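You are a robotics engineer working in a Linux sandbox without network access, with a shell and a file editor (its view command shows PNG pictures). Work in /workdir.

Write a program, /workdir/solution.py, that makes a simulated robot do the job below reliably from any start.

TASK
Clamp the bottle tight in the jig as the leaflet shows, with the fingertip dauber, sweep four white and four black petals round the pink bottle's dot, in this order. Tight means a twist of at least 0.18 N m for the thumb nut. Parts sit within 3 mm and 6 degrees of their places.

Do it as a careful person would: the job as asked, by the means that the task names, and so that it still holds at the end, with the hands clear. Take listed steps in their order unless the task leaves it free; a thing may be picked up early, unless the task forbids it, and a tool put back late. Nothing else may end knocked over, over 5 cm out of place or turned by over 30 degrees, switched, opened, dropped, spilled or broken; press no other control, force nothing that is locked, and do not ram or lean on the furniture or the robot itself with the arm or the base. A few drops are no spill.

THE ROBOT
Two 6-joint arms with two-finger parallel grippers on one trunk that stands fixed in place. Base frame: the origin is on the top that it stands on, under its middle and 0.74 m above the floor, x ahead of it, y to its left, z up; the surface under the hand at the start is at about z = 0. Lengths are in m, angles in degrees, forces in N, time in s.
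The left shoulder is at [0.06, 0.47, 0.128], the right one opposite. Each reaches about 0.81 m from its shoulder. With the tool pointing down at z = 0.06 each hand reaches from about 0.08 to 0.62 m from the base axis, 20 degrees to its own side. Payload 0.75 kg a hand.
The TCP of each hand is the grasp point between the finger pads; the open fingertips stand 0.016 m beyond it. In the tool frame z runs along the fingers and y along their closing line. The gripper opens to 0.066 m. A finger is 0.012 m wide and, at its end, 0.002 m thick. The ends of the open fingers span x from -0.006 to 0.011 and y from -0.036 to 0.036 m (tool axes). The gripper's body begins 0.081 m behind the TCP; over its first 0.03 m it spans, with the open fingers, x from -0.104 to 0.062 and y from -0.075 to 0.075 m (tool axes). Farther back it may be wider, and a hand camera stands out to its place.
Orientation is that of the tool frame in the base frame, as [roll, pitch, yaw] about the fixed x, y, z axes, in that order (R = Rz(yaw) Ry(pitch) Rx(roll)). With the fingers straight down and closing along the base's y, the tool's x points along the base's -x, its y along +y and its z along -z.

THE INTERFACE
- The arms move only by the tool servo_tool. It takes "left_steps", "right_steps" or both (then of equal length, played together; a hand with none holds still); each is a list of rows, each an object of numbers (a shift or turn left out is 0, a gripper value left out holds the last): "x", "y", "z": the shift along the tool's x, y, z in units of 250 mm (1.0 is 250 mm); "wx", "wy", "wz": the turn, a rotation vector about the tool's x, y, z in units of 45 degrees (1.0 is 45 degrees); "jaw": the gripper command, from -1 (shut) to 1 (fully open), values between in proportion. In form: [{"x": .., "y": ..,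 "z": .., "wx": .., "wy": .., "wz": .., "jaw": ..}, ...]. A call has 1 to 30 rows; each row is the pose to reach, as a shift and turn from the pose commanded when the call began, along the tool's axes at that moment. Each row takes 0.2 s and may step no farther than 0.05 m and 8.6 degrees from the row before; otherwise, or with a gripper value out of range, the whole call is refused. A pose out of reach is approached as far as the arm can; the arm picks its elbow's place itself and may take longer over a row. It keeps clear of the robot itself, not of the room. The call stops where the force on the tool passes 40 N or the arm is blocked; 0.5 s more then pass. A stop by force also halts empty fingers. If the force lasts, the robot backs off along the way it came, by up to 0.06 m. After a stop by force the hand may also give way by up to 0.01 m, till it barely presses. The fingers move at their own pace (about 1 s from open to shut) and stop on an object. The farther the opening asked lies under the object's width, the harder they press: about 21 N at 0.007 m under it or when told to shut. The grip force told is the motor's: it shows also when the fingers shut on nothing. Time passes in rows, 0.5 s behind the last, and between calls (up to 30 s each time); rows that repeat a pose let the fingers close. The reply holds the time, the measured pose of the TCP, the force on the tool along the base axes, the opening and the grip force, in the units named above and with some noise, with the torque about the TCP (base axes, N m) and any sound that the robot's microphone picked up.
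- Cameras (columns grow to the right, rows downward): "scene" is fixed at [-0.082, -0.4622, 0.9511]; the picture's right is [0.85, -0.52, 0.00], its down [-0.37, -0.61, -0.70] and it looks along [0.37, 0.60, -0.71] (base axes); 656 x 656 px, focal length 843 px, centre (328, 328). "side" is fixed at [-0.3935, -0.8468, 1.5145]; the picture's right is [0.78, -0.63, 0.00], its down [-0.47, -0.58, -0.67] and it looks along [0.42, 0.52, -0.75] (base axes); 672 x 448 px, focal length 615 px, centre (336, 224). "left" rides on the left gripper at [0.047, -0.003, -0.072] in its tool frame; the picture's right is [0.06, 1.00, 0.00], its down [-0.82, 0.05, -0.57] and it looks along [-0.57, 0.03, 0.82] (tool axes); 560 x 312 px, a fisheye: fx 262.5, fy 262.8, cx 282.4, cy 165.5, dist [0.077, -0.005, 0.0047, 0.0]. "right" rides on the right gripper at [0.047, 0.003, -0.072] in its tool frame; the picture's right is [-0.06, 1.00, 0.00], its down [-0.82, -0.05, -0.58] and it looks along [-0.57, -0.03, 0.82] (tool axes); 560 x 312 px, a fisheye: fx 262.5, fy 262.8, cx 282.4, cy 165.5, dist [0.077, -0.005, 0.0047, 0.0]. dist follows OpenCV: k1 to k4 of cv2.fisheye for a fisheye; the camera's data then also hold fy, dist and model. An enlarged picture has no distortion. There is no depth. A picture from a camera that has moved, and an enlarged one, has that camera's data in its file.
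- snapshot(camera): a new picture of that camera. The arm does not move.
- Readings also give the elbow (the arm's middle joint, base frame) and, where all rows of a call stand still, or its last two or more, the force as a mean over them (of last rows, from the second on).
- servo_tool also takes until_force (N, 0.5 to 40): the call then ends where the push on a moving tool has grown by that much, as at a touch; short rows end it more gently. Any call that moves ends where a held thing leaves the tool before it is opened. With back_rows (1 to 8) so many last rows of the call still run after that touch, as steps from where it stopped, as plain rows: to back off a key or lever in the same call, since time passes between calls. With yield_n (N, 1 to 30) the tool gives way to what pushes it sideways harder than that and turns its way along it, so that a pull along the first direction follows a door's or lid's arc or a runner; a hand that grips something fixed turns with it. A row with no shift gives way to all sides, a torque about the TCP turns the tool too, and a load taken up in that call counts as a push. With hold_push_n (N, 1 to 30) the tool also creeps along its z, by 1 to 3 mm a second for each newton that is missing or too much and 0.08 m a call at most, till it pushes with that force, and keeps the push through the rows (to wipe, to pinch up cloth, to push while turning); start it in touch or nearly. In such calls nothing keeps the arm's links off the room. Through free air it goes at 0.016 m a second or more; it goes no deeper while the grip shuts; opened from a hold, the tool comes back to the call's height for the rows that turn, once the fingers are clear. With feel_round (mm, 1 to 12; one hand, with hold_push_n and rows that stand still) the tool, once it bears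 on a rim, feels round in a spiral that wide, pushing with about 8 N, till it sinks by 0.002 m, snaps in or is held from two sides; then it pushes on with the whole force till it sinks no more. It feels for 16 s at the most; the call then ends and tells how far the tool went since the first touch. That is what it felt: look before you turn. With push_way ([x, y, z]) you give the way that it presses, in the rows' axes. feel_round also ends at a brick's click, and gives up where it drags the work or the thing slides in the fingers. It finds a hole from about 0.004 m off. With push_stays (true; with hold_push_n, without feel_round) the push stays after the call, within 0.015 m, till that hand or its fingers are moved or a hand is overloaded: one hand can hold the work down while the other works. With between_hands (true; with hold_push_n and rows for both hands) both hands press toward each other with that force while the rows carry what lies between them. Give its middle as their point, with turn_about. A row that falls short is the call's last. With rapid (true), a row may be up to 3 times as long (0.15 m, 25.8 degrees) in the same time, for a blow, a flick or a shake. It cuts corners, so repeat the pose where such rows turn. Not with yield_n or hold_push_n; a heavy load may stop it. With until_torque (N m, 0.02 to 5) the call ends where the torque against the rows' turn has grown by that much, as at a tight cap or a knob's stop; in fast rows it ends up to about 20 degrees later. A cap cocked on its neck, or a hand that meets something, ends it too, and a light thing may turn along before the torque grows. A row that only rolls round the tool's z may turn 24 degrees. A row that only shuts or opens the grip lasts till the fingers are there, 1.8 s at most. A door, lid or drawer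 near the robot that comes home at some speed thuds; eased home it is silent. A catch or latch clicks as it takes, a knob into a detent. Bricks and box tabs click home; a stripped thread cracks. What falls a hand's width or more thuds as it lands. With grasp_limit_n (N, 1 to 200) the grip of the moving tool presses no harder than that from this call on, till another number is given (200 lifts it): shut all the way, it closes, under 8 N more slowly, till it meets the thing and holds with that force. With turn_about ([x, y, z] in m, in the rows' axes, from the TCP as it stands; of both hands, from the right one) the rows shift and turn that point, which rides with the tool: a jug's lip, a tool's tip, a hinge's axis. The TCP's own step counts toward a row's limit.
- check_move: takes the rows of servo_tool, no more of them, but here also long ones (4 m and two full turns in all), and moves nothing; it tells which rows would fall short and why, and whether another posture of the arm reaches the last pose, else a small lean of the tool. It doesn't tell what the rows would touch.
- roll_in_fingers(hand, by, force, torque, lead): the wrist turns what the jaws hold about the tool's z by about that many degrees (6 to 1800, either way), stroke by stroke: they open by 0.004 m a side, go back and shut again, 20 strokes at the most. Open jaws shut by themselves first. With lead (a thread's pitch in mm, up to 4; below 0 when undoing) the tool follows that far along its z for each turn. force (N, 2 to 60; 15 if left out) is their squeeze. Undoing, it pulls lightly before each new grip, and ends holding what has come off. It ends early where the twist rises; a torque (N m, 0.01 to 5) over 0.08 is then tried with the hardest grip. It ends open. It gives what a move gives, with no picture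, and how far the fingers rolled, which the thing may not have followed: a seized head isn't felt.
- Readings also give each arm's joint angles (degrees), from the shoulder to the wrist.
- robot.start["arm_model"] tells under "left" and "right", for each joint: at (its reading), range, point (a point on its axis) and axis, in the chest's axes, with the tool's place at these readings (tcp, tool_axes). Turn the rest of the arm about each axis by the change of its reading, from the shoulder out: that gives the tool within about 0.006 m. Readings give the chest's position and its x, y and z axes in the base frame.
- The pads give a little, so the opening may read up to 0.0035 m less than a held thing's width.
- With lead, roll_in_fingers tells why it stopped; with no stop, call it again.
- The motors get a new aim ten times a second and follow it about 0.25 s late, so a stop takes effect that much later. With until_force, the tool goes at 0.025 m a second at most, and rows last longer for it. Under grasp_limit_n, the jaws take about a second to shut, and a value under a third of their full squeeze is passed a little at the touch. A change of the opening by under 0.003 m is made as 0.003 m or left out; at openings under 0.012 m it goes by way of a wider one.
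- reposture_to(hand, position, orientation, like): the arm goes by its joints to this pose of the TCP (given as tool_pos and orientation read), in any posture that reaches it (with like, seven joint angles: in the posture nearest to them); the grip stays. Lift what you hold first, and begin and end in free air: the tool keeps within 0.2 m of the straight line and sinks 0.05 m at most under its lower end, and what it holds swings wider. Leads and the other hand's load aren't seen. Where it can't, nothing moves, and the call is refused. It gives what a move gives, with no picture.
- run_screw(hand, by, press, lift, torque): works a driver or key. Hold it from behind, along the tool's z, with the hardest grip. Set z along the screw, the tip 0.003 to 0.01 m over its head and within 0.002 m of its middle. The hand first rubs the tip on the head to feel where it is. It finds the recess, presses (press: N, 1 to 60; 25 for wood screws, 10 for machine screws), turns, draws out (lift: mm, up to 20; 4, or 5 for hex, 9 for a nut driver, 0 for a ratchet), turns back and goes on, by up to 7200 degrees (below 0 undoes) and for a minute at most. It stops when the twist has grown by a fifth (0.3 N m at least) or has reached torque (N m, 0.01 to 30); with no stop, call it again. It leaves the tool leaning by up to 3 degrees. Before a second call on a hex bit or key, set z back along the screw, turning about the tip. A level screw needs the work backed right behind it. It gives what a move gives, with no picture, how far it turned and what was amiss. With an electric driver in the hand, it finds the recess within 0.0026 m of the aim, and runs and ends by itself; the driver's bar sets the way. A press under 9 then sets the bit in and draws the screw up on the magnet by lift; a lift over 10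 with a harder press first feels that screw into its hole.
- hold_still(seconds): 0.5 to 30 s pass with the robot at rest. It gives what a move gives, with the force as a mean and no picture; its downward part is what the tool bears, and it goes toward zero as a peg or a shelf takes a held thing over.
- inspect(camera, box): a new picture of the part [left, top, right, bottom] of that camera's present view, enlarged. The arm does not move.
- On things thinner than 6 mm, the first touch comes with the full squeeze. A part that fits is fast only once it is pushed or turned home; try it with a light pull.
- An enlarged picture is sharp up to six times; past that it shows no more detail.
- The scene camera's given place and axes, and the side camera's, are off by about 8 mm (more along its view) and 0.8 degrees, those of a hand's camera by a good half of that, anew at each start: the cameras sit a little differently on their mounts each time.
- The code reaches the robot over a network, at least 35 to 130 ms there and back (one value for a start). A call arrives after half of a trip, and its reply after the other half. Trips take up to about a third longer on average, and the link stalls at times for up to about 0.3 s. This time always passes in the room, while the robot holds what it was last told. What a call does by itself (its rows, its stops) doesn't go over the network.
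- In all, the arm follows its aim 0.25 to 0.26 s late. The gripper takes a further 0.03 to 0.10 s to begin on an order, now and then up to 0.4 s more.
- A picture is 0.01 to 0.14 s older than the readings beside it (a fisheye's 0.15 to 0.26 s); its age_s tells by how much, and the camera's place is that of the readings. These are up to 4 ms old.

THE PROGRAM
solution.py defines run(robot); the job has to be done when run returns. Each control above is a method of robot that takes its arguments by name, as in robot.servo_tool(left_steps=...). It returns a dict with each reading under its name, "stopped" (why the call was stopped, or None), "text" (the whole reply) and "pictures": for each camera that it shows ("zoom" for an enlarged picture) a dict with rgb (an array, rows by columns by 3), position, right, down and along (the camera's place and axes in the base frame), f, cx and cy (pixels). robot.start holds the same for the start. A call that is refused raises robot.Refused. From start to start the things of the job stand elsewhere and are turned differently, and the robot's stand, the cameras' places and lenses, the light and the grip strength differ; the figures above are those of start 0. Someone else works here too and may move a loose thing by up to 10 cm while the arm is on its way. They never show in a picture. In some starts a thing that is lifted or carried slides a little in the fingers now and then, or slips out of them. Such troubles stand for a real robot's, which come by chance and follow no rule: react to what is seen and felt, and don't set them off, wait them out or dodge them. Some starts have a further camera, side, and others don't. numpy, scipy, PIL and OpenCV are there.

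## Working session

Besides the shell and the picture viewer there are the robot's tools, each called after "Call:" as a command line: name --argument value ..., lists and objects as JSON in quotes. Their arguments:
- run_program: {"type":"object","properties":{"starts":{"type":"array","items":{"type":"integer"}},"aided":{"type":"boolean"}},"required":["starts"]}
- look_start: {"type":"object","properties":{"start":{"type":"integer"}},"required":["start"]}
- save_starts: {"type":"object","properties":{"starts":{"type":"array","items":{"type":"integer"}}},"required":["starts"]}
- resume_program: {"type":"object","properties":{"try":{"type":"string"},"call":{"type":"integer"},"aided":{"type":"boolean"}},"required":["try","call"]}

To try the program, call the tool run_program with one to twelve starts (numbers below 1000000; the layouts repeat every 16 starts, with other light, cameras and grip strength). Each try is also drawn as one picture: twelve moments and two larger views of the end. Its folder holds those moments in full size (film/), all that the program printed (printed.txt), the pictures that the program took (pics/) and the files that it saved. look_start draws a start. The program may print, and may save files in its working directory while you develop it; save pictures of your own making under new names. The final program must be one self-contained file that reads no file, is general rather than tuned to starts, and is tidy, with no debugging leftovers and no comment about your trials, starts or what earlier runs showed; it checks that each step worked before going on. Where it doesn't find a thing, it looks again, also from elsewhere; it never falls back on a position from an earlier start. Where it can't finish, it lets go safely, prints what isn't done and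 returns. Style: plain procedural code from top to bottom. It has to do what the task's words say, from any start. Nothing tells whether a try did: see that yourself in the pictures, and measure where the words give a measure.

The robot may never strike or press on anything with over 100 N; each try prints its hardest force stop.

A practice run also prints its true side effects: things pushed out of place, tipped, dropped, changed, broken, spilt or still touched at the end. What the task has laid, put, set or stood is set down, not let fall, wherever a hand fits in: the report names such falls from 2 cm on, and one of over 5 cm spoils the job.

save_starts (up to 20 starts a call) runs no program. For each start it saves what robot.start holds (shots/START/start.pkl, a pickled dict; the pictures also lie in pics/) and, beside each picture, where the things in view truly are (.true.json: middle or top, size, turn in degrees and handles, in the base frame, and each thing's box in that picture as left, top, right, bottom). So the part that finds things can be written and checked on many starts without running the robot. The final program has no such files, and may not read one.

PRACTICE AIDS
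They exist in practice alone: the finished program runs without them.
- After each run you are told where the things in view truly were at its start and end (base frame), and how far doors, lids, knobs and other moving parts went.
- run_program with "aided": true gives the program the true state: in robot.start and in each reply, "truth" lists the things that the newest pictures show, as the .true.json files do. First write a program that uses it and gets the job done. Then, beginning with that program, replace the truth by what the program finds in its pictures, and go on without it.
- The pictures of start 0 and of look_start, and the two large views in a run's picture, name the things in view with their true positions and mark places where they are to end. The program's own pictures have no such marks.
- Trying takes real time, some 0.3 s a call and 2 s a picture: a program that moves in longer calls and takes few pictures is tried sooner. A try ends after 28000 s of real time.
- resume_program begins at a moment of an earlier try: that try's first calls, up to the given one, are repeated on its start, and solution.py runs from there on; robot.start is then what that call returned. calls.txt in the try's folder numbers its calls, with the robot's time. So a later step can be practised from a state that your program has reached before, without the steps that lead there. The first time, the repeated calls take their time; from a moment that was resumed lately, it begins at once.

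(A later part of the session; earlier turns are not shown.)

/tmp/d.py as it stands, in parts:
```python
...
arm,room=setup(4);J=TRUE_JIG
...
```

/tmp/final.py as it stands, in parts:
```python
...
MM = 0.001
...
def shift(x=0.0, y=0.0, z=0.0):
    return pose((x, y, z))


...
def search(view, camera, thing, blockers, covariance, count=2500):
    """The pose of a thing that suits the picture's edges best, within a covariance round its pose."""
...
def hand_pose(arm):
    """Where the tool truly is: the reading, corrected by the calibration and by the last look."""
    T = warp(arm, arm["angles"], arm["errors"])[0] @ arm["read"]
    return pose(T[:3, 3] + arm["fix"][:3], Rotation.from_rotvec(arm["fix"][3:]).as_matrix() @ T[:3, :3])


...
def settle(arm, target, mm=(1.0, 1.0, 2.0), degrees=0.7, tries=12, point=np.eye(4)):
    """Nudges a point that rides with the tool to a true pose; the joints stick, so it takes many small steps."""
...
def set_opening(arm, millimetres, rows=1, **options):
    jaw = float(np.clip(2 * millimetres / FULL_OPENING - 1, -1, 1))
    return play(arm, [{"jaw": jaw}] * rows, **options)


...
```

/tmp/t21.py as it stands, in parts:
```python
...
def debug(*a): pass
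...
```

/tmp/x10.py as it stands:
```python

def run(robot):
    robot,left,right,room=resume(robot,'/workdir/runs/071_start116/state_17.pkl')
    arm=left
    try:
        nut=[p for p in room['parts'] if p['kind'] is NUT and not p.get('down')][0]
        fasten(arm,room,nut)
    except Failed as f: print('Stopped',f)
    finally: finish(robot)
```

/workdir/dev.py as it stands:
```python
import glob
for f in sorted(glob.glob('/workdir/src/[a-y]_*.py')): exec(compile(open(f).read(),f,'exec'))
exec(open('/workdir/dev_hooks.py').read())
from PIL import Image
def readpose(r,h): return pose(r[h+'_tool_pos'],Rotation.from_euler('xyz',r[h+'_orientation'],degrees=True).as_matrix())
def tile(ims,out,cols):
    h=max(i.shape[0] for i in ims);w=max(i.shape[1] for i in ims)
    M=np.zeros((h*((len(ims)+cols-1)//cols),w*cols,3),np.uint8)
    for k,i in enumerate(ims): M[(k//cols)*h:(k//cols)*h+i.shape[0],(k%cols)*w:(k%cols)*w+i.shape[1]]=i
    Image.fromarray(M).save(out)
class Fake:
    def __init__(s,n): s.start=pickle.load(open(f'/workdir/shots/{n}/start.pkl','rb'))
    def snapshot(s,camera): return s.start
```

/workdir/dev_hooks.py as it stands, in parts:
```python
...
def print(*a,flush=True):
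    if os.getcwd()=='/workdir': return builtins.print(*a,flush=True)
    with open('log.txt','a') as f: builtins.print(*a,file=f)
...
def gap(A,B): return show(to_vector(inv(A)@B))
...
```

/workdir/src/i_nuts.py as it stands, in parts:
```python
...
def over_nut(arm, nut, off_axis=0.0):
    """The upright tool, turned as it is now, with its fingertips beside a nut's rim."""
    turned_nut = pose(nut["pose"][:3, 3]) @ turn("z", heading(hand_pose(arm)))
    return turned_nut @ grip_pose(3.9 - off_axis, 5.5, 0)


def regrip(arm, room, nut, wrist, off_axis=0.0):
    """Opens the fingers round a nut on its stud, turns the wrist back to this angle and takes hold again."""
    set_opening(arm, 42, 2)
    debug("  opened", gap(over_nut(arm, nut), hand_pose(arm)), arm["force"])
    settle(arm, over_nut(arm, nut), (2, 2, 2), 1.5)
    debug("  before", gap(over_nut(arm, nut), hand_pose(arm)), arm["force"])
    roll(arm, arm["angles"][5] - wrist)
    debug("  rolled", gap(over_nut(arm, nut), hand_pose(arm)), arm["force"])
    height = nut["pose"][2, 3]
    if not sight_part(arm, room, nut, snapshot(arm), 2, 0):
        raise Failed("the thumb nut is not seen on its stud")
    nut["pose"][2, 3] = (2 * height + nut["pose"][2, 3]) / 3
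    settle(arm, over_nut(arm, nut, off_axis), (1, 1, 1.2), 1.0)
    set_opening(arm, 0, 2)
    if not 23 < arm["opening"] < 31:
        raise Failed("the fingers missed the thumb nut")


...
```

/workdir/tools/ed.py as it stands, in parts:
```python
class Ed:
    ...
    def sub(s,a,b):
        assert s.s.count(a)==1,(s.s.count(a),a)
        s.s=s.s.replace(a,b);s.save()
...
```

```bash
cd /workdir && python3 - <<'EOF'
import sys
sys.path.insert(0,'tools')
from ed import Ed
e = Ed('i_nuts.py')
e.sub('''    debug("  opened", gap(over_nut(arm, nut), hand_pose(arm)), arm["force"])
    settle(arm, over_nut(arm, nut), (2, 2, 2), 1.5)
    debug("  before", gap(over_nut(arm, nut), hand_pose(arm)), arm["force"])
''','''    settle(arm, shift(z=5 * MM) @ over_nut(arm, nut), (2, 2, 2), 1.5)
''')
e.sub('''    """Opens the fingers round a nut on its stud, turns the wrist back to this angle and takes hold again."""''',
'''    """Opens the fingers round a nut on its stud, turns the wrist back to this angle well over the bar, and takes hold again."""''')
e.sub('''    set_opening(arm, 0, 2)
    if not 23''','''    debug("  gripping", gap(over_nut(arm, nut, off_axis), hand_pose(arm)), arm["force"])
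    set_opening(arm, 0, 2)
    if not 23''')
EOF
./build.sh tools/common.py /tmp/x10.py; cat src/j_paint.py
```

```text
# ---------------------------------------------------------------- the dauber

DAUBER_GRIP = grip_pose(0, 38, -28)
DAUBER_SEAT = (0, 0, 4 * MM)    # where its tip stands in the block


def facing(arm, point):
    """The upright dauber's pose with its tip at a point, turned so that the hand leans toward the arm's foot."""
    return pose(point) @ turn("z", np.arctan2(*(arm["foot"] - point)[1::-1]) / DEG)


def take_dauber(arm, room):
    """Draws the dauber out of its block, which is found under it."""
    dauber = loose(room, HANDLE)[0]
    holder = {**placed(HOLDER["shape"], shift(*dauber["pose"][:2, 3])), "kind": HOLDER}
    set_opening(arm, 34, 4)
    travel(arm, room, facing(arm, dauber["pose"][:3, 3]) @ shift(0.04, 0, 0.03) @ DAUBER_GRIP)
    for way, mm, degrees in (((0.015, 0, 0.005), 6, 25), ((0, 0, 0), 2, 2)):
        view = snapshot(arm)
        if not sight_part(arm, room, holder, view, mm, degrees):
            raise Failed("the dauber's block is not where it was")
        dauber["pose"] = upright = facing(arm, carry(holder["pose"], DAUBER_SEAT))
        if not sight_part(arm, room, dauber, view, 1, 0, 3):
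            raise Failed("the dauber is not seen in its block")
        dauber["pose"] = upright
        glide(arm, facing(arm, dauber["pose"][:3, 3]) @ shift(*way) @ DAUBER_GRIP, 10)
    settle(arm, facing(arm, dauber["pose"][:3, 3]) @ DAUBER_GRIP, (1, 1, 1.5), 1.0)
    arm["grip"] = inv(hand_pose(arm)) @ dauber["pose"]
    set_opening(arm, 0, 3)
    debug("closed", arm["opening"])
    if not 11 < arm["opening"] < 20:
        raise Failed("the fingers missed the dauber")
    room["parts"] = [part for part in room["parts"] if part["kind"] is not HOLDER] + [holder]
    dauber.update(kind=DAUBER, shape=DAUBER["shape"])
    arm["load"] = dauber
    glide(arm, shift(z=0.05) @ hand_pose(arm), 6)
    sight_load(arm, room, snapshot(arm))


def come_to_holder(arm, room, holder):
    """Brings the held dauber over its block, which is searched for if it is not where it was."""
    for attempt in range(2):
        if attempt:
            views = look_round(arm, room, FAR_FAN)
            near = np.linalg.norm(level(0) - holder["pose"][:3, 3], axis=-1) < 0.15
            holder["pose"] = find_flat(views, holder["shape"], near & open_table(arm, room))
            refine(views, holder, [])
        travel(arm, room, shift(z=0.055) @ facing(arm, carry(holder["pose"], DAUBER_SEAT)) @ inv(arm["grip"]))
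        if sight_part(arm, room, holder, snapshot(arm), 6, 25, rise=1):
            return
    raise Failed("the dauber's block is not found")


def put_dauber_back(arm, room):
    """Stands the dauber in its block, without pushing: the fit is close and the block is light."""
    if not arm["load"]:
        take_dauber(arm, room)
    dauber, holder = arm["load"], loose(room, HOLDER)[0]
    come_to_holder(arm, room, holder)
    for _ in range(4):
        for height, mm in ((42, 6), (36, 2)):
            view = snapshot(arm)
            sight_load(arm, room, view)
            if not sight_part(arm, room, holder, view, mm, mm):
                raise Failed("the dauber's block is not where it was")
            place = facing(arm, carry(holder["pose"], DAUBER_SEAT))
            settle(arm, shift(z=height * MM) @ place, (0.8, 0.8, 2), 0.7, point=arm["grip"])
        ease_down(arm, place, 18)
        if off_place(arm, place)[2] < 6 * MM:
            break
        glide(arm, shift(z=0.045 - off_place(arm, place)[2]) @ hand_pose(arm), 6)
    else:
        raise Failed("the dauber does not go into its block")
    let_go(arm, 19)
    dauber.update(kind=HANDLE, shape=HANDLE["shape"], pose=place)
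    look_at_seated(arm, room, dauber)
    if np.linalg.norm(dauber["pose"][:3, 3] - place[:3, 3]) > 7 * MM:
        raise Failed("the dauber does not stand in its block")


# ---------------------------------------------------------------- painting

BALL = shift(z=6 * MM)         # the middle of the dauber's round tip
BODY = 35.8 * MM               # the bottle's radius
TOUCH = 2.0 * MM               # how far the tip's command lies under what it touches, for a good newton
PRESS = 2.5 * MM               # the same while it sweeps
FRICTION = 0.7
GIVE = np.array([[0.4, 0, -0.25], [0, 2.85, 0], [-0.25, 0, 1]])    # the arm's relative give: inward, sideways, upward


def ball(arm):
    return (hand_pose(arm) @ arm["grip"] @ BALL)[:3, 3]


def round_dot(dot, along, across, above=0.0):
    """Points over the bottle's side, from their distances along its surface from the dot."""
    angle = np.asarray(across) / BODY
    return carry(dot, np.stack([along + 0 * angle, (BODY + above) * np.sin(angle), (BODY + above) * np.cos(angle) - BODY], -1))


def creep(arm, point, elbow=0.4):
    """Sends the tip's command to a point and tilts the hand so that the elbow opens by at least so many degrees.

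    The joints then keep sliding the same way and their friction stays the same, so that the
    command's lead over the tip tells how hard it presses. Returns that lead.
    """
    aim, held = arm["aim"], inv(arm["grip"] @ BALL)
    inward = unit((arm["foot"] - aim[:3, 3]) * [1, 1, 0])
    tilted = Rotation.from_rotvec(np.outer([0, 1], np.cross(inward, [0, 0, DEG]))).as_matrix() @ aim[:3, :3]
    angles = [angles_for(arm, T @ held) for T in (aim, pose(point, tilted[0]), pose(point, tilted[1]))]
    if any(each is None for each in angles):
        raise Failed("the dauber's way is out of reach")
    before, shifted, leaning = angles
    after = shifted + (leaning - shifted) * max((before[2] - elbow - shifted[2]) / (leaning[2] - shifted[2]), 0.2)
    tools = forward(arm, np.array([before, after]))[0]
    play(arm, [row(to_vector(inv(tools[0]) @ tools[1]))])
    arm["aim"] = true_pose(arm, after) @ inv(held)
    return arm["aim"][:3, 3] - ball(arm)


def touch_down(arm, point, doubt):
    """Sets the tip's middle lightly down on a point whose height is known within doubt.

    Returns the lead that the command has in free air.
    """
    above = facing(arm, point) @ shift(0.008, 0, doubt + 0.013) @ turn("y", 9)
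    settle(arm, above, (3, 3, 2), 1.5, point=arm["grip"] @ BALL)
    arm["aim"] = hand_pose(arm) @ arm["grip"] @ BALL
    leads = [creep(arm, arm["aim"][:3, 3] - 0.004 * above[:3, 0], 2.0) for _ in range(2)][1:]
    for height in (6, 4, 2, 0):
        lead = np.r_[np.mean(leads[-2:], 0)[:2], np.mean(leads, 0)[2]]
        leads.append(creep(arm, point + lead + [0, 0, doubt + height * MM]))
    debug("leads", np.array(leads)[:, 2] / MM)
    lead, stalled = np.mean(leads[-4:], 0), False
    while ball(arm)[2] > point[2] - doubt - 2 * MM:
        height = ball(arm)[2]
        creep(arm, np.r_[point[:2], height - (2 if stalled else 1) * TOUCH] + lead)
        debug("   down", (ball(arm) - point) / MM, (arm["aim"][:3, 3] - ball(arm) - lead) / MM)
        if stalled and height - ball(arm)[2] < 0.8 * MM:
            return lead
        stalled = height - ball(arm)[2] < 0.8 * MM
    raise Failed("the dauber's tip meets nothing")


def sweep(arm, dot, radius, start, end):
    """Sweeps one petal, an arc round the dot. The arm is soft sideways: its command must run ahead by what it gives."""
    def arc(angle):
        place = radius * np.cos(angle * DEG), radius * np.sin(angle * DEG)
        point = round_dot(dot, *place, 6 * MM)
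        return point, unit(point - round_dot(dot, *place))

    point, normal = arc(start)
    lead, axes = touch_down(arm, point, 3 * MM), facing(arm, point)[:3, :3]
    sunk = (ball(arm) - point) @ normal / normal[2]
    stride, angle, extra = np.sign(end - start) * 2.2 * MM / radius / DEG, start, np.zeros(3)
    for _ in range(40):
        if (end - angle) / stride < 0.3:
            glide(arm, shift(z=0.03) @ hand_pose(arm), 15)
            return
        point, normal = arc(angle + stride)
        way = arc(angle + 1.4 * stride)[0] - ball(arm)
        way = unit(way - (way @ normal) * normal)
        push = FRICTION * way - normal
        ahead = axes @ (GIVE @ axes.T @ (PRESS * push / -push[2]) + [0, 0.8 * MM * way @ axes[:, 1], 0])
        now = creep(arm, point + lead + ahead + extra + [0, 0, sunk])
        miss = point - ball(arm)
        height = -miss @ normal / normal[2]
        sunk = max(min(sunk, (sunk + height) / 2), height - TOUCH / 2)
        extra += 0.4 * (miss + [0, 0, height]) * [1, 1, 0]
        local = carry(inv(dot), ball(arm))
        across = BODY * np.arctan2(local[1], local[2] + BODY)
        angle += wrap(np.arctan2(across, local[0]) / DEG - angle)
        debug("  r %.1f a %.0f h %.1f" % (np.hypot(local[0], across) / MM, angle, height / MM), "extra", extra @ axes / MM, "lead", (now - lead) @ axes / MM)
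        if np.linalg.norm(now - lead) > 0.02 or np.linalg.norm(miss) > 0.008:
            break
    raise Failed("the dauber does not get along its petal")


def look_past_dauber(arm, room, point, aside=0.04):
    """A view of a point from beside it, in which the dauber is measured afresh."""
    travel(arm, room, facing(arm, point) @ shift(0.04, aside, 0.05) @ DAUBER_GRIP)
    view = snapshot(arm)
    for _ in range(2):
        sight_load(arm, room, view)
    sight_jig(arm, room, view)
    return with_tones(arm, view)


def tip_paint(arm, view):
    """The paint that shows on the dauber's tip, or None."""
    spots = np.array(list(product((2.5, 4), (-2, 0, 2), (2, 3)))) * MM
    light, _, yellow = np.median(sample(view["tones"], project(view, carry(inv(arm["mount"]) @ arm["grip"], spots))), 0)
    debug("tip", light, yellow)
    return "black" if light < -0.52 else "white" if yellow < -0.1 else None


def sight_paints(arm, room):
    """Finds the blobs on the palette afresh: from either side of it, else from high above."""
    middle = (room["paints"]["white"] + room["paints"]["black"]) / 2
    for aside in (0.065, -0.065, None):
        views = [look_past_dauber(arm, room, middle + [0, 0, 0.01], aside)] if aside else look_round(arm, room, FAR_FAN)
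        record("pal", arm, views[0], grip=arm["grip"])
        paints = find_paints(views, middle, 0.13)
        if paints:
            room["paints"] = paints
            return
    raise Failed("the palette is not found")


def dip(arm, room, paint):
    """Loads the dauber's tip from a blob on the palette."""
    sight_paints(arm, room)
    point = room["paints"][paint] + [0, 0, 8 * MM]
    travel(arm, room, facing(arm, point) @ shift(0.008, 0, 0.03) @ inv(arm["grip"]))
    touch_down(arm, point, 5 * MM)
    debug("dip", (ball(arm) - point) / MM)
    glide(arm, shift(z=0.04) @ hand_pose(arm), 15)


def unrolled(view, dot, reach):
    """The bottle's side round a dot, in cells of half a millimetre: distances along and across, tones and what is shown."""
    along, across = np.meshgrid(*[np.arange(-half, half, 0.5 * MM) for half in reach])
    return (along, across, *shown_at(view, view["tones"], round_dot(dot, along, across)))


def sight_dot(view, dot, reach):
    """The dot's frame, from the darkest spot on the bottle within reach (along, across) of a guess; None if there is none."""
    along, across, tones, shown = unrolled(view, dot, np.array(reach) + 0.012)
    light = tones[..., 0]
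    dark = (cv2.GaussianBlur(light, (0, 0), 14) - cv2.GaussianBlur(light, (0, 0), 4)) * (cv2.erode(np.uint8(shown), np.ones((25, 25))) > 0)
    dark *= (np.abs(along) < reach[0]) & (np.abs(across) < reach[1])
    spot = np.array([along.flat[dark.argmax()], across.flat[dark.argmax()]])
    if dark.max() < 0.1:
        return None
    for _ in range(3):
        near = np.hypot(along - spot[0], across - spot[1]) < 9 * MM
        weight = (np.percentile(light[near], 80) - 0.1 - light).clip(0) * near
        spot = np.array([(weight * along).sum(), (weight * across).sum()]) / weight.sum()
    debug("dot by", spot / MM, "darkness", dark.max())
    return dot @ shift(spot[0], 0, -BODY) @ turn("x", -spot[1] / BODY / DEG) @ shift(z=BODY)


def sight_slide(arm, room):
    """How far the bottle lies toward its neck from its place: it has some play between the end stops."""
    bottle, place = next(part for part in room["parts"] if part["kind"] is BOTTLE), laid(room["jig"], 0)
    for along, aside in ((0.14, -0.04), (0.16, 0.04)):
        view = look_past_dauber(arm, room, carry(place, [along, 0, BODY]), aside)
        bottle["pose"] = place
        if sight_part(arm, room, bottle, view, 3, 0.3, 0.2, 0.7):
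            debug("SLIDE", -(inv(place) @ bottle["pose"])[0, 3] / MM);truth(arm["robot"], "pink", "scene")
            return -(inv(place) @ bottle["pose"])[0, 3]
    raise Failed("the bottle is not seen in the jig")


def find_dot(arm, room):
    """Finds the dot on the bottle's upper side, from one side of it or else from the other."""
    guess = room["jig"]["pose"] @ shift(0, -0.055, AXIS * MM + BODY) @ turn("z", 90)
    for aside in (0.04, -0.04):
        view = look_past_dauber(arm, room, guess[:3, 3], aside)
        record("d", arm, view, dot=guess, grip=arm["grip"])
        dot = sight_dot(view, guess, (0.03, 0.022))
        if dot is not None:
            debug("DOT", where(room, dot))
            return dot
    raise Failed("the bottle's dot is not found")


def petal_shows(before, after, dot, paint, radius, start, end):
    """Whether a petal's strip has changed between two views: white paint takes the red away, black paint the light."""
    def change(distances, angles):
        distance, angle = np.meshgrid(distances * MM, angles * DEG)
        cells = round_dot(dot, distance * np.cos(angle), distance * np.sin(angle))
        return (shown_at(after, after["tones"], cells)[0] - shown_at(before, before["tones"], cells)[0]).reshape(-1, 3)

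    beside = np.median(change(np.array([32]), np.arange(0, 360, 15)), 0)
    light, red, _ = np.percentile(change(radius + np.arange(-3, 4), np.linspace(start, end, 21)) - beside, 10, axis=0)
    debug("petal change", light, red)
    return (red if paint == "white" else light) < -0.055


def paint_petal(arm, room, paint, radius, start, end):
    """Dips the dauber, sees that its tip has taken the paint, and sweeps a petal. Returns whether it shows."""
    if not arm["load"]:
        take_dauber(arm, room)
    dip(arm, room, paint)
    slide = sight_slide(arm, room)
    if room["dot"] is None:
        room["dot"] = find_dot(arm, room) @ shift(-slide)
    dot = room["dot"] @ shift(slide)
    before = look_past_dauber(arm, room, dot[:3, 3])
    record("w", arm, before, dot=dot, grip=arm["grip"])
    if tip_paint(arm, before) != paint:
        raise Failed("the dauber has not taken the %s paint" % paint)
    glide(arm, facing(arm, dot[:3, 3]) @ shift(0.02, 0, 0.03) @ inv(arm["grip"]))
    sweep(arm, dot, radius * MM, start, end)
    after = look_past_dauber(arm, room, dot[:3, 3])
    record("w", arm, after, dot=dot, grip=arm["grip"])
    return petal_shows(before, after, dot, paint, radius, start, end)
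```

Call:
resume_program --try "071_start116" --call 756

```text
start 116: the program ran to its end; ended at 1188 s after 109 calls; force stops 0; side effects: none; picture: runs/073_start116/film.png
truly, at the start (base frame, m): bottle saddle middle [0.3, 0.547, 0.023], turned 85.0 degrees; end stop middle [0.43, 0.485, 0.043], turned -90.0 degrees; bottle saddle middle [0.339, 0.398, 0.023], turned -89.0 degrees; end stop middle [0.43, 0.385, 0.043], turned -90.0 degrees; neck rest middle [0.199, 0.275, 0.037], turned -33.0 degrees; clamp bar middle [0.213, 0.516, 0.007], turned 153.0 degrees; pink bottle middle [0.43, 0.1, 0.04], turned 0.0 degrees; thumb nut middle [0.337, 0.442, 0.009], turned -75.0 degrees; thumb nut middle [0.153, 0.356, 0.009], turned -85.0 degrees; fingertip dauber middle [0.432, -0.125, 0.05], turned -90.0 degrees; drying rack middle [0.28, -0.285, 0.014], turned -90.0 degrees; resin palette middle [0.426, -0.295, 0.008], turned 81.0 degrees; drying rack leaflet middle [0.624, -0.335, 0.133], turned -90.0 degrees
truly, at the end (base frame, m): bottle saddle middle [0.275, 0.094, 0.029], turned -90.0 degrees; end stop middle [0.275, -0.044, 0.045], turned -90.0 degrees; bottle saddle middle [0.275, 0.005, 0.029], turned -90.0 degrees; end stop middle [0.275, 0.264, 0.045], turned -90.0 degrees; neck rest middle [0.276, 0.199, 0.055], turned 90.0 degrees; clamp bar middle [0.274, 0.201, 0.099], turned -90.0 degrees; pink bottle middle [0.276, 0.109, 0.073], turned -1.0 degrees; thumb nut middle [0.239, 0.2, 0.115], turned -174.0 degrees; thumb nut middle [0.311, 0.2, 0.115], turned -102.0 degrees; fingertip dauber middle [0.432, -0.125, 0.05], turned -90.0 degrees; jig leaflet middle [0.623, 0.153, 0.133], turned -87.0 degrees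; drying rack middle [0.28, -0.285, 0.014], turned -90.0 degrees; resin palette middle [0.426, -0.295, 0.008], turned 81.0 degrees; drying rack leaflet middle [0.624, -0.335, 0.133], turned -90.0 degrees
```

```bash
cd /workdir && grep -v "\[k" runs/073_start116/log.txt | cut -c1-140; cat /tmp/t5.py; cat /tmp/t19.py; for f in runs/071_start*/log.txt; do echo $f; grep -h "tinge" $f | python3 -c "
import sys,re,collections
d=collections.defaultdict(list)
for l in sys.stdin:
    m=re.search(r'match ([0-9.]+) of \d+ \[.*\] (.*) tinge ([0-9.]+)',l)
    if m: d[m.group(2)].append((float(m.group(3)),float(m.group(1))))
print('   ',{k:(min(t for t,_ in v),min(m for _,m in v)) for k,v in d.items()})"; done
```

```text
jig match 1.00 of 91 [-0.04  0.08 -0.76  0.09  0.04 -0.11]
thumb nut match 0.91 of 91 [-0.12  0.03 -1.24 -0.03  0.08 -0.  ] thumb nut tinge 1.00
  rolled [-0.95  0.3  -3.68  0.14  0.12 -0.  ] [0.9 0.9 2.1]
thumb nut match 0.94 of 90 [ 0.2  -0.41 -0.17 -0.01  0.14  0.  ] thumb nut tinge 1.00
  gripping [ 0.33  0.62  0.38  0.14 -0.06  0.  ] [-0.6  1.3  1.1]
stroke to -159.7 None 112.82907994441408 1067.0
  rolled [ 0.36 -0.37 -6.49 -0.15 -0.39 -0.  ] [ 0.2 -0.4  0.9]
thumb nut match 0.95 of 91 [-0.04  0.53 -0.4   0.01  0.12  0.  ] thumb nut tinge 1.00
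  gripping [ 0.63 -0.56 -0.53  0.04  0.23 -0.  ] [ 3.4 -3.   2.4]
stroke to -159.4 None 111.58754668241998 1082.5
  rolled [ 0.94  0.95 -6.35 -0.05 -0.17 -0.  ] [-1.   0.9  1.1]
thumb nut match 0.98 of 91 [ 0.28  0.01 -0.33  0.04  0.13  0.  ] thumb nut tinge 1.00
  gripping [ 0.67  0.51  0.24  0.13  0.24 -0.  ] [ 2.7 -2.4  2.9]
stroke to -159.6 None 110.36545409931962 1097.7
  rolled [-0.24  0.49 -4.48  0.04 -0.38  0.  ] [-2.5  2.9 -2.1]
thumb nut match 0.98 of 90 [-0.36 -0.35 -0.03 -0.01  0.07 -0.  ] thumb nut tinge 1.00
  gripping [-0.13 -0.33  0.13 -0.07 -0.28 -0.  ] [-3.7  3.4 -4. ]
stroke to -159.6 None 109.24770709666232 1118.8
  rolled [ 0.92 -0.29 -5.57 -0.06 -0.17 -0.  ] [ 3.5 -3.8 -0.9]
thumb nut match 0.97 of 91 [ 0.01  0.08 -0.06 -0.    0.09 -0.  ] thumb nut tinge 1.00
  gripping [ 0.08 -0.06  1.09  0.13  0.24 -0.  ] [ 4.6 -5.3  2.4]
stroke to -159.3 None 108.12006847589569 1137.5
  rolled [ 0.5   0.09 -6.5  -0.07  0.09  0.  ] [-2.5  1.8  0.9]
thumb nut match 0.97 of 90 [-0.18 -0.43  0.12  0.02  0.09  0.  ] thumb nut tinge 1.00
  gripping [ 0.75 -0.07 -0.44 -0.08 -0.01 -0.  ] [-4.2  4.1 -3.7]
stroke to -159.4 None 107.05217524115452 1157.6
  rolled [ 0.78 -1.13 -6.37 -0.06 -0.27 -0.  ] [ 0.   0.9 -2. ]
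thumb nut match 0.97 of 91 [ 0.23 -0.19  0.14 -0.02  0.08 -0.  ] thumb nut tinge 1.00
  gripping [ 0.82 -0.15  0.4  -0.07  0.34  0.  ] [ 3.9 -3.6  1.5]
stroke to -74.5 stopped in row 11 (left hand): the torque grew by the amount asked; the commanded pose is now the measured one 106.283321933
  rolled [ 1.35 -0.96 -4.52  0.27  0.11 -0.  ] [-1.8  0.9 -0.4]
thumb nut match 0.87 of 91 [-0.28  0.58  0.24 -0.03 -0.02 -0.  ] thumb nut tinge 1.00
  gripping [-0.61  0.06  0.57 -0.24 -0.01 -0.  ] [-0.8  1.2  0.7]
twists [0.   0.34 0.41]
===== END call 865 t 1187.8
import sys
exec(open('/workdir/dev.py').read())
ims=[]
for d in sys.argv[1:]:
    R=[r for r in pickle.load(open(d+'/records.pkl','rb')) if r['name']=='w']
    if not R: continue
    r=R[-1];v=r['view'];cam=r['tool']@r['mount'];dot=r['dot']
    a,b=np.meshgrid(np.arange(-28,28,.2)*MM,np.arange(-28,28,.2)*MM)
    px=project(v,carry(inv(cam),round_dot(dot,-b,-a)))
    im=sample(v['rgb'],px);im[~in_frame(v,px,0)]=0;im=im.copy()
    for q in(10,19): cv2.circle(im,(140,140),q*5,(0,255,0),1,cv2.LINE_AA)
    cv2.putText(im,d.split('/')[-1],(4,14),0,0.45,(0,0,255),1)
    ims.append(im)
tile(ims,'/tmp/m.png',5)
import re,sys,numpy as np
np.set_printoptions(precision=1,suppress=True,linewidth=200)
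S={}
for d in sys.argv[1:]:
    for blk in open(d+'/log.txt').read().split('=====')[1:]:
        m=re.match(r' \d+ paint_petal (\w+) ([\d.]+) (-?\d+) (-?\d+) ?([\d.]*)',blk)
        if not m or m[5]=='1.6': continue
        p=np.array([(float(a),float(b)) for a,b in re.findall(r'  r ([\d.]+) a (-?\d+)',blk)])
        if len(p): S.setdefault((m[1],m[2],m[3],m[4]),[]).append(p)
for k,v in S.items():
    print(k,len(v),'mean %.1f'%np.mean([p[:,0].mean() for p in v]),'max',np.sort([p[:,0].max() for p in v])[-4:],'min',np.sort([p[:,0].min() for p in v])[:4],'first',np.percentile([p[0,1] for p in v],[0,50,100]),'last',np.percentile([p[-1,1] for p in v],[0,50,100]))
runs/071_start104/log.txt
    {'saddle': (0.87, 0.87), 'end stop': (0.84, 0.8), 'neck rest': (1.0, 0.94), 'bottle': (0.95, 0.95), 'clamp bar': (0.97, 0.93), 'thumb nut': (1.0, 0.69), "dauber's block": (1.0, 0.89), 'dauber': (1.0, 0.82)}
runs/071_start106/log.txt
    {'saddle': (0.92, 0.92), 'end stop': (0.88, 0.82), 'neck rest': (1.0, 0.92), 'bottle': (0.96, 0.91), 'clamp bar': (0.86, 0.99), 'thumb nut': (1.0, 0.07), "dauber's block": (1.0, 0.91), 'dauber': (1.0, 0.78)}
runs/071_start107/log.txt
    {'saddle': (0.92, 0.86), 'end stop': (0.73, 0.89), 'neck rest': (1.0, 0.9), 'bottle': (0.9, 0.96), 'clamp bar': (0.96, 0.93), 'thumb nut': (1.0, 0.68), "dauber's block": (1.0, 0.91), 'dauber': (1.0, 0.83)}
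runs/071_start116/log.txt
    {'saddle': (0.73, 0.91), 'end stop': (0.81, 0.85), 'neck rest': (1.0, 0.95), 'bottle': (0.95, 0.97), 'clamp bar': (0.79, 0.89), 'thumb nut': (1.0, 0.81), "dauber's block": (1.0, 0.94), 'dauber': (1.0, 0.87)}
runs/071_start159/log.txt
    {'saddle': (0.92, 0.93), 'end stop': (0.95, 0.88), 'neck rest': (1.0, 0.94), 'bottle': (0.79, 0.95), 'clamp bar': (0.98, 0.95), 'thumb nut': (1.0, 0.8), "dauber's block": (1.0, 0.9), 'dauber': (1.0, 0.89)}
runs/071_start161/log.txt
    {'saddle': (0.94, 0.95), 'end stop': (0.91, 0.87), 'neck rest': (1.0, 0.95), 'bottle': (0.97, 0.96), 'clamp bar': (0.87, 0.9), 'thumb nut': (1.0, 0.81), "dauber's block": (1.0, 0.93), 'dauber': (1.0, 0.87)}
runs/071_start164/log.txt
    {'saddle': (0.83, 0.93), 'end stop': (0.9, 0.82), 'neck rest': (1.0, 0.94), 'bottle': (0.81, 0.96), 'clamp bar': (0.84, 0.87), 'thumb nut': (1.0, 0.74), "dauber's block": (1.0, 0.91), 'dauber': (1.0, 0.88)}
runs/071_start176/log.txt
    {'saddle': (0.92, 0.89), 'end stop': (0.95, 0.85), 'neck rest': (1.0, 0.95), 'bottle': (0.87, 0.97), 'clamp bar': (0.89, 0.87), 'thumb nut': (1.0, 0.75), "dauber's block": (1.0, 0.92), 'dauber': (1.0, 0.88)}
runs/071_start45/log.txt
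    {'saddle': (0.96, 0.85), 'end stop': (0.94, 0.81), 'neck rest': (1.0, 0.92), 'bottle': (0.86, 0.92), 'clamp bar': (0.92, 0.94), 'thumb nut': (1.0, 0.6), "dauber's block": (1.0, 0.97), 'dauber': (1.0, 0.91)}
runs/071_start54/log.txt
    {'saddle': (0.96, 0.87), 'end stop': (0.92, 0.87), 'neck rest': (1.0, 0.95), 'bottle': (0.6, 0.93), 'clamp bar': (0.97, 0.9), 'thumb nut': (1.0, 0.75), "dauber's block": (1.0, 0.87), 'dauber': (1.0, 0.9)}
runs/071_start55/log.txt
    {'saddle': (0.9, 0.91), 'end stop': (0.96, 0.84), 'neck rest': (1.0, 0.93), 'bottle': (0.99, 0.95), 'clamp bar': (0.86, 0.97), 'thumb nut': (1.0, 0.8), "dauber's block": (1.0, 0.93), 'dauber': (1.0, 0.92)}
runs/071_start60/log.txt
    {'saddle': (0.81, 0.9), 'end stop': (0.93, 0.87), 'neck rest': (1.0, 0.94), 'bottle': (0.83, 0.92), 'clamp bar': (0.94, 0.96), 'thumb nut': (1.0, 0.79), "dauber's block": (1.0, 0.93), 'dauber': (1.0, 0.87)}
```

```bash
cd /workdir && python3 /tmp/t5.py runs/071_start*; python3 /tmp/t19.py runs/071_start*; grep -c "hardly" runs/071_start*/log.txt; grep -n "thumb nut match 0\.[0-5]" runs/071_start106/log.txt; grep -h "^twists" runs/071_start*/log.txt | cut -c1-100
```

```text
('white', '15.3', '-5', '95') 12 mean 15.7 max [17.7 17.9 18.2 18.7] min [14.3 14.5 14.5 14.5] first [-8. -3.  2.] last [ 93.  97. 102.]
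('white', '15.3', '185', '85') 12 mean 15.5 max [17.5 17.5 18.  18.3] min [13.2 13.7 14.1 14.2] first [176.  181.5 190. ] last [79. 82. 87.]
('white', '15.3', '175', '275') 12 mean 15.2 max [17.3 17.3 17.7 19. ] min [12.7 13.  13.  13.1] first [173. 179. 195.] last [274.  276.5 281. ]
('white', '15.3', '5', '-95') 14 mean 15.6 max [17.6 17.7 17.8 17.8] min [14.1 14.4 14.4 14.5] first [-19.  -2.   7.] last [-102.  -96.  -93.]
('black', '13.3', '-50', '50') 13 mean 13.7 max [15.1 15.5 15.5 16. ] min [12.4 12.4 12.5 12.6] first [-49. -44. -26.] last [47. 51. 57.]
('black', '13.3', '130', '230') 12 mean 13.5 max [15.5 15.7 15.8 15.9] min [11.7 12.  12.4 12.5] first [124.  129.5 132. ] last [228. 232. 236.]
('black', '13.3', '140', '40') 12 mean 13.5 max [15.1 15.2 16.  16. ] min [11.1 11.8 12.1 12.2] first [119. 128. 135.] last [32. 41. 43.]
('black', '13.3', '220', '320') 12 mean 13.4 max [14.2 14.2 14.3 14.3] min [11.8 12.  12.4 12.5] first [231. 234. 237.] last [319. 322. 326.]
runs/071_start104/log.txt:0
runs/071_start106/log.txt:1
runs/071_start107/log.txt:0
runs/071_start116/log.txt:0
runs/071_start159/log.txt:0
runs/071_start161/log.txt:0
runs/071_start164/log.txt:0
runs/071_start176/log.txt:0
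runs/071_start45/log.txt:0
runs/071_start54/log.txt:0
runs/071_start55/log.txt:0
runs/071_start60/log.txt:0
418:thumb nut match 0.07 of 88 [-0.6  -1.23  0.03  0.   -0.    0.  ] thumb nut tinge 1.00
423:thumb nut match 0.08 of 90 [ 2.09 13.04  0.41 -0.03  0.   -0.  ] thumb nut tinge 1.00
twists [0.   0.29 0.4 ]
twists [0.   0.49 0.51]
twists [0.   0.47 0.46]
twists [ 0.   -0.02  0.24  0.38  0.42]
twists [0.   0.32 0.49]
twists [0.   0.22 0.23 0.15 0.08 0.09 0.36 0.47]
twists [0.   0.12 0.36 0.44]
twists [ 0.   -0.    0.32  0.41]
twists [ 0.    0.17  0.13  0.05 -0.04  0.33  0.49]
twists [0.   0.25 0.27 0.41]
twists [0.   0.33 0.37]
twists [ 0.    0.15  0.04 -0.02  0.3   0.4 ]
twists [0.   0.08 0.02 0.25 0.27 0.36 0.45]
twists [0.   0.16 0.15 0.02 0.09 0.34 0.43]
twists [ 0.    0.24  0.25  0.2   0.15  0.12  0.11 -0.    0.15  0.42  0.38]
twists [0.   0.13 0.13 0.11 0.06 0.26 0.3  0.33 0.36]
twists [ 0.    0.09 -0.04  0.27  0.35  0.46]
twists [0.   0.42 0.56]
twists [0.   0.33 0.39]
twists [0.   0.34 0.4 ]
twists [0.   0.37 0.46]
twists [0.   0.29 0.36]
twists [0.   0.02 0.31 0.41]
twists [0.   0.41 0.43]
twists [0.   0.06 0.12 0.27 0.35 0.44]
twists [ 0.   -0.    0.28  0.32  0.45]
twists [0.   0.37 0.31]
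twists [ 0.    0.27  0.28  0.27  0.24  0.21 -0.04  0.26  0.4 ]
twists [0.   0.18 0.16 0.06 0.22 0.37 0.48]
twists [0.   0.39 0.46]
twists [0.   0.43 0.51]
twists [0.   0.25 0.32 0.4 ]
twists [0.   0.15 0.09 0.05 0.4  0.51]
twists [0.   0.31 0.41]
twists [0.   0.04 0.1  0.27 0.36 0.39]
twists [0.   0.12 0.07 0.03 0.35 0.42]
```

View /tmp/m.png

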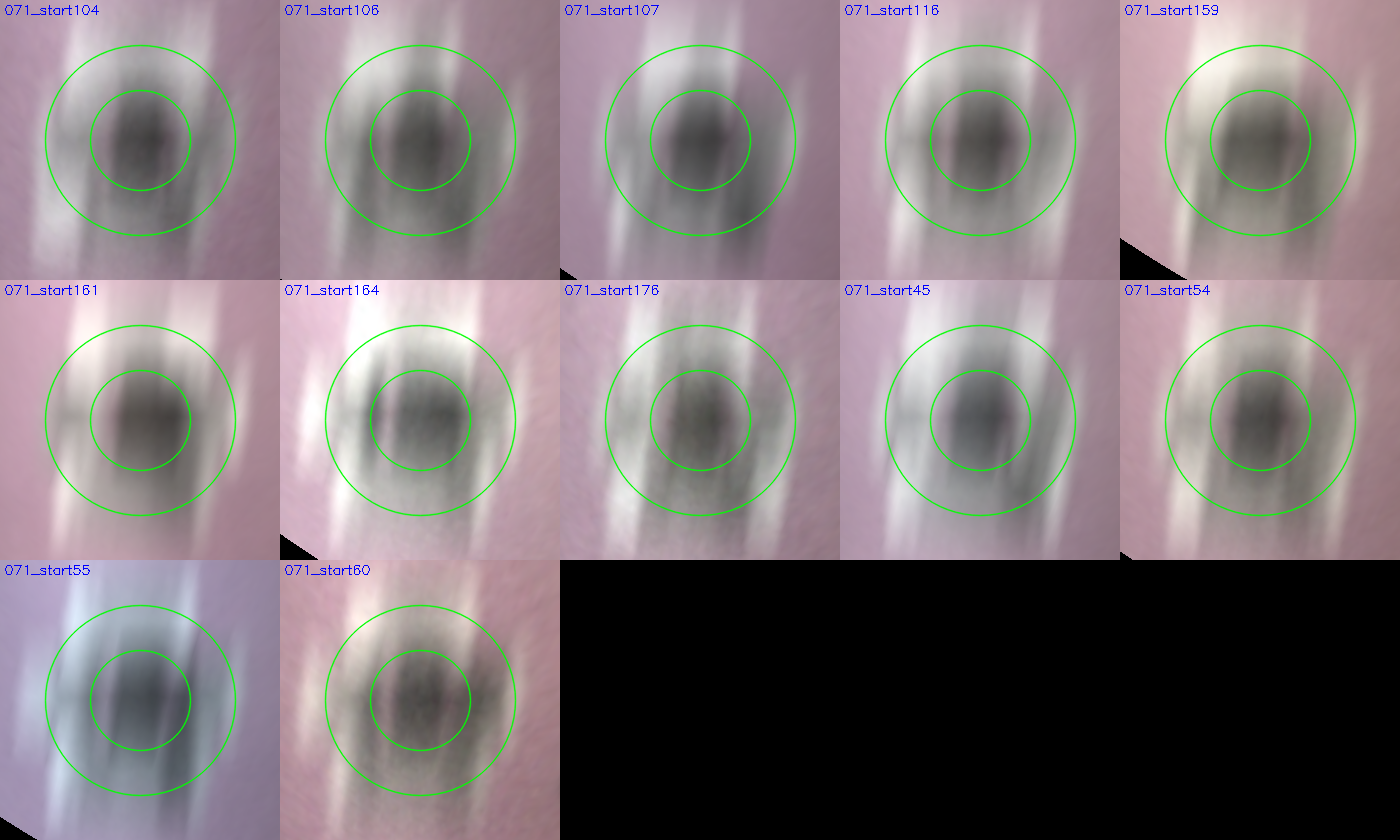

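```bash
cd /workdir && sed -n 405,432p runs/071_start106/log.txt | cut -c1-140; grep -n "=====\|petal change\|hardly" runs/071_start106/log.txt | tail -26; for f in runs/071_start*/log.txt; do echo $f $(grep -h "petal change" $f | awk '{printf "(%.2f %.2f) ", $3, $4}'); done
```

```text
   [k098]
stroke to -159.3 None 107.57828697731759 990.1
thumb nut match 0.97 of 90 [-0.15 -0.42  0.25  0.08  0.21  0.  ] thumb nut tinge 1.00
   [k099]
stroke to -159.7 None 106.55228740465226 1004.3
thumb nut match 0.97 of 90 [-0.22  0.24  0.07  0.07  0.08  0.  ] thumb nut tinge 1.00
   [k100]
stroke to -97.4 stopped in row 13 (left hand): the torque grew by the amount asked; the commanded pose is now the measured one 105.682883163
thumb nut match 0.86 of 90 [-0.33  0.39  0.05 -0.17 -0.03 -0.  ] thumb nut tinge 1.00
   [k101]
twists [ 0.   -0.02  0.24  0.38  0.42]
===== 17 fit_part thumb nut (36, 90, 113) 10 attempt 0 call 718 t 1027.2
grasp [-31.88 453.55  92.01] 3.1 0 (0, 10, 0)
thumb nut match 0.07 of 88 [-0.6  -1.23  0.03  0.   -0.    0.  ] thumb nut tinge 1.00
   [k102]
thumb nut match 0.95 of 92 [-58.47   0.08   0.61   0.    -0.08   9.54] thumb nut tinge 1.00
   [k103]
grasp [-29.9  395.11 101.55] 0.2 90 (0, 0, 0)
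thumb nut match 0.08 of 90 [ 2.09 13.04  0.41 -0.03  0.   -0.  ] thumb nut tinge 1.00
   [k104]
thumb nut match 0.98 of 90 [ 6.89 39.98 -0.11 -0.14 -0.07 -5.83] thumb nut tinge 1.00
   [k105]
grasp [ -28.65  354.56 -174.28] 0.2 0 (0, 0, 0)
thumb nut match 0.90 of 90 [-0.24 -0.49 -1.    0.    0.04 -0.01] thumb nut tinge 1.00
   [k106]
thumb nut match 0.85 of 89 [-0.11 -0.15 -0.64  0.09 -0.03  0.  ] thumb nut tinge 1.00
   [k107]
settled [-0.25  0.05 -0.31  0.06  0.15 -0.27]
494:===== 20 go_home attempt 0 call 866 t 1223.4
495:===== 21 find_tools attempt 0 call 867 t 1227.6
503:===== 22 paint_petal white 15.3 -5 95 attempt 0 call 877 t 1239.2
574:petal change 0.20164098 -0.13131812
575:===== 23 paint_petal white 15.3 185 85 attempt 0 call 946 t 1324.3
626:petal change 0.016354064 -0.120676994
627:===== 24 paint_petal white 15.3 175 275 attempt 0 call 996 t 1381.8
681:petal change 0.007594374 -0.14711532
682:===== 25 paint_petal white 15.3 5 -95 attempt 0 call 1048 t 1440.9
738:petal change -0.031968348 -0.0063824435
739:===== 26 paint_petal white 15.3 5 -95 attempt 0 call 1103 t 1502.2
792:petal change -0.018838216 -0.004901133
793:A white petal is swept, but hardly shows.
794:===== 27 paint_petal black 13.3 -50 50 attempt 0 call 1158 t 1563.1
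845:petal change -0.012649902 -0.008072089
846:===== 28 paint_petal black 13.3 -50 50 attempt 0 call 1209 t 1620.0
898:petal change -0.24337812 -0.004865116
899:===== 29 paint_petal black 13.3 130 230 attempt 0 call 1261 t 1677.8
958:petal change -0.42584482 -0.0061919815
959:===== 30 paint_petal black 13.3 140 40 attempt 0 call 1319 t 1740.2
1014:petal change -0.35474092 -0.0050633675
1015:===== 31 paint_petal black 13.3 220 320 attempt 0 call 1372 t 1799.7
1071:petal change -0.41774967 -0.0068563693
1072:===== 32 put_dauber_back attempt 0 call 1427 t 1861.4
1098:===== 33 go_home attempt 0 call 1546 t 1967.0
1100:===== END call 1547 t 1972.4
runs/071_start104/log.txt (0.20 -0.13) (0.04 -0.12) (0.01 -0.16) (-0.04 -0.12) (-0.25 -0.01) (-0.40 -0.01) (-0.32 -0.00) (-0.39 -0.01)
runs/071_start106/log.txt (0.20 -0.13) (0.02 -0.12) (0.01 -0.15) (-0.03 -0.01) (-0.02 -0.00) (-0.01 -0.01) (-0.24 -0.00) (-0.43 -0.01) (-0.35 -0.01) (-0.42 -0.01)
runs/071_start107/log.txt (0.18 -0.13) (0.03 -0.12) (-0.00 -0.15) (-0.03 -0.08) (-0.16 -0.01) (-0.41 -0.00) (-0.31 -0.00) (-0.48 -0.01)
runs/071_start116/log.txt (0.20 -0.14) (0.01 -0.13) (0.02 -0.15) (-0.02 0.00) (-0.02 -0.06) (-0.26 -0.00) (-0.37 -0.01) (-0.38 -0.02) (-0.38 -0.01)
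runs/071_start159/log.txt (0.20 -0.16) (-0.00 -0.13) (0.00 -0.15) (-0.02 -0.09) (-0.18 -0.00) (-0.41 -0.00) (-0.29 -0.01) (-0.43 -0.01)
runs/071_start161/log.txt (0.20 -0.14) (0.02 -0.13) (0.02 -0.15) (-0.02 -0.12) (-0.27 -0.00) (-0.39 -0.00) (-0.33 -0.00) (-0.49 -0.02)
runs/071_start164/log.txt (0.12 -0.14) (0.02 -0.13) (0.00 -0.15) (-0.01 -0.06) (-0.19 -0.00) (-0.37 -0.01) (-0.46 -0.07) (-0.49 -0.02)
runs/071_start176/log.txt (0.21 -0.14) (0.01 -0.13) (0.01 -0.15) (-0.01 -0.06) (-0.28 -0.00) (-0.39 -0.01) (-0.29 -0.01) (-0.41 -0.01)
runs/071_start45/log.txt (0.16 -0.12) (0.01 -0.12) (0.00 -0.15) (-0.01 -0.13) (-0.30 -0.01) (-0.38 -0.01) (-0.25 -0.01) (-0.39 -0.01)
runs/071_start54/log.txt (0.19 -0.18) (0.03 -0.13) (0.04 -0.15) (-0.03 -0.12) (-0.25 -0.01) (-0.40 -0.01) (-0.26 0.00) (-0.43 -0.01)
runs/071_start55/log.txt (0.20 -0.13) (0.02 -0.12) (0.02 -0.14) (-0.02 -0.07) (-0.23 -0.00) (-0.39 -0.00) (-0.37 -0.03) (-0.45 -0.06)
runs/071_start60/log.txt (0.20 -0.14) (0.02 -0.13) (0.02 -0.16) (-0.05 -0.12) (-0.30 -0.01) (-0.41 -0.00) (-0.45 -0.04) (-0.59 -0.01)
```

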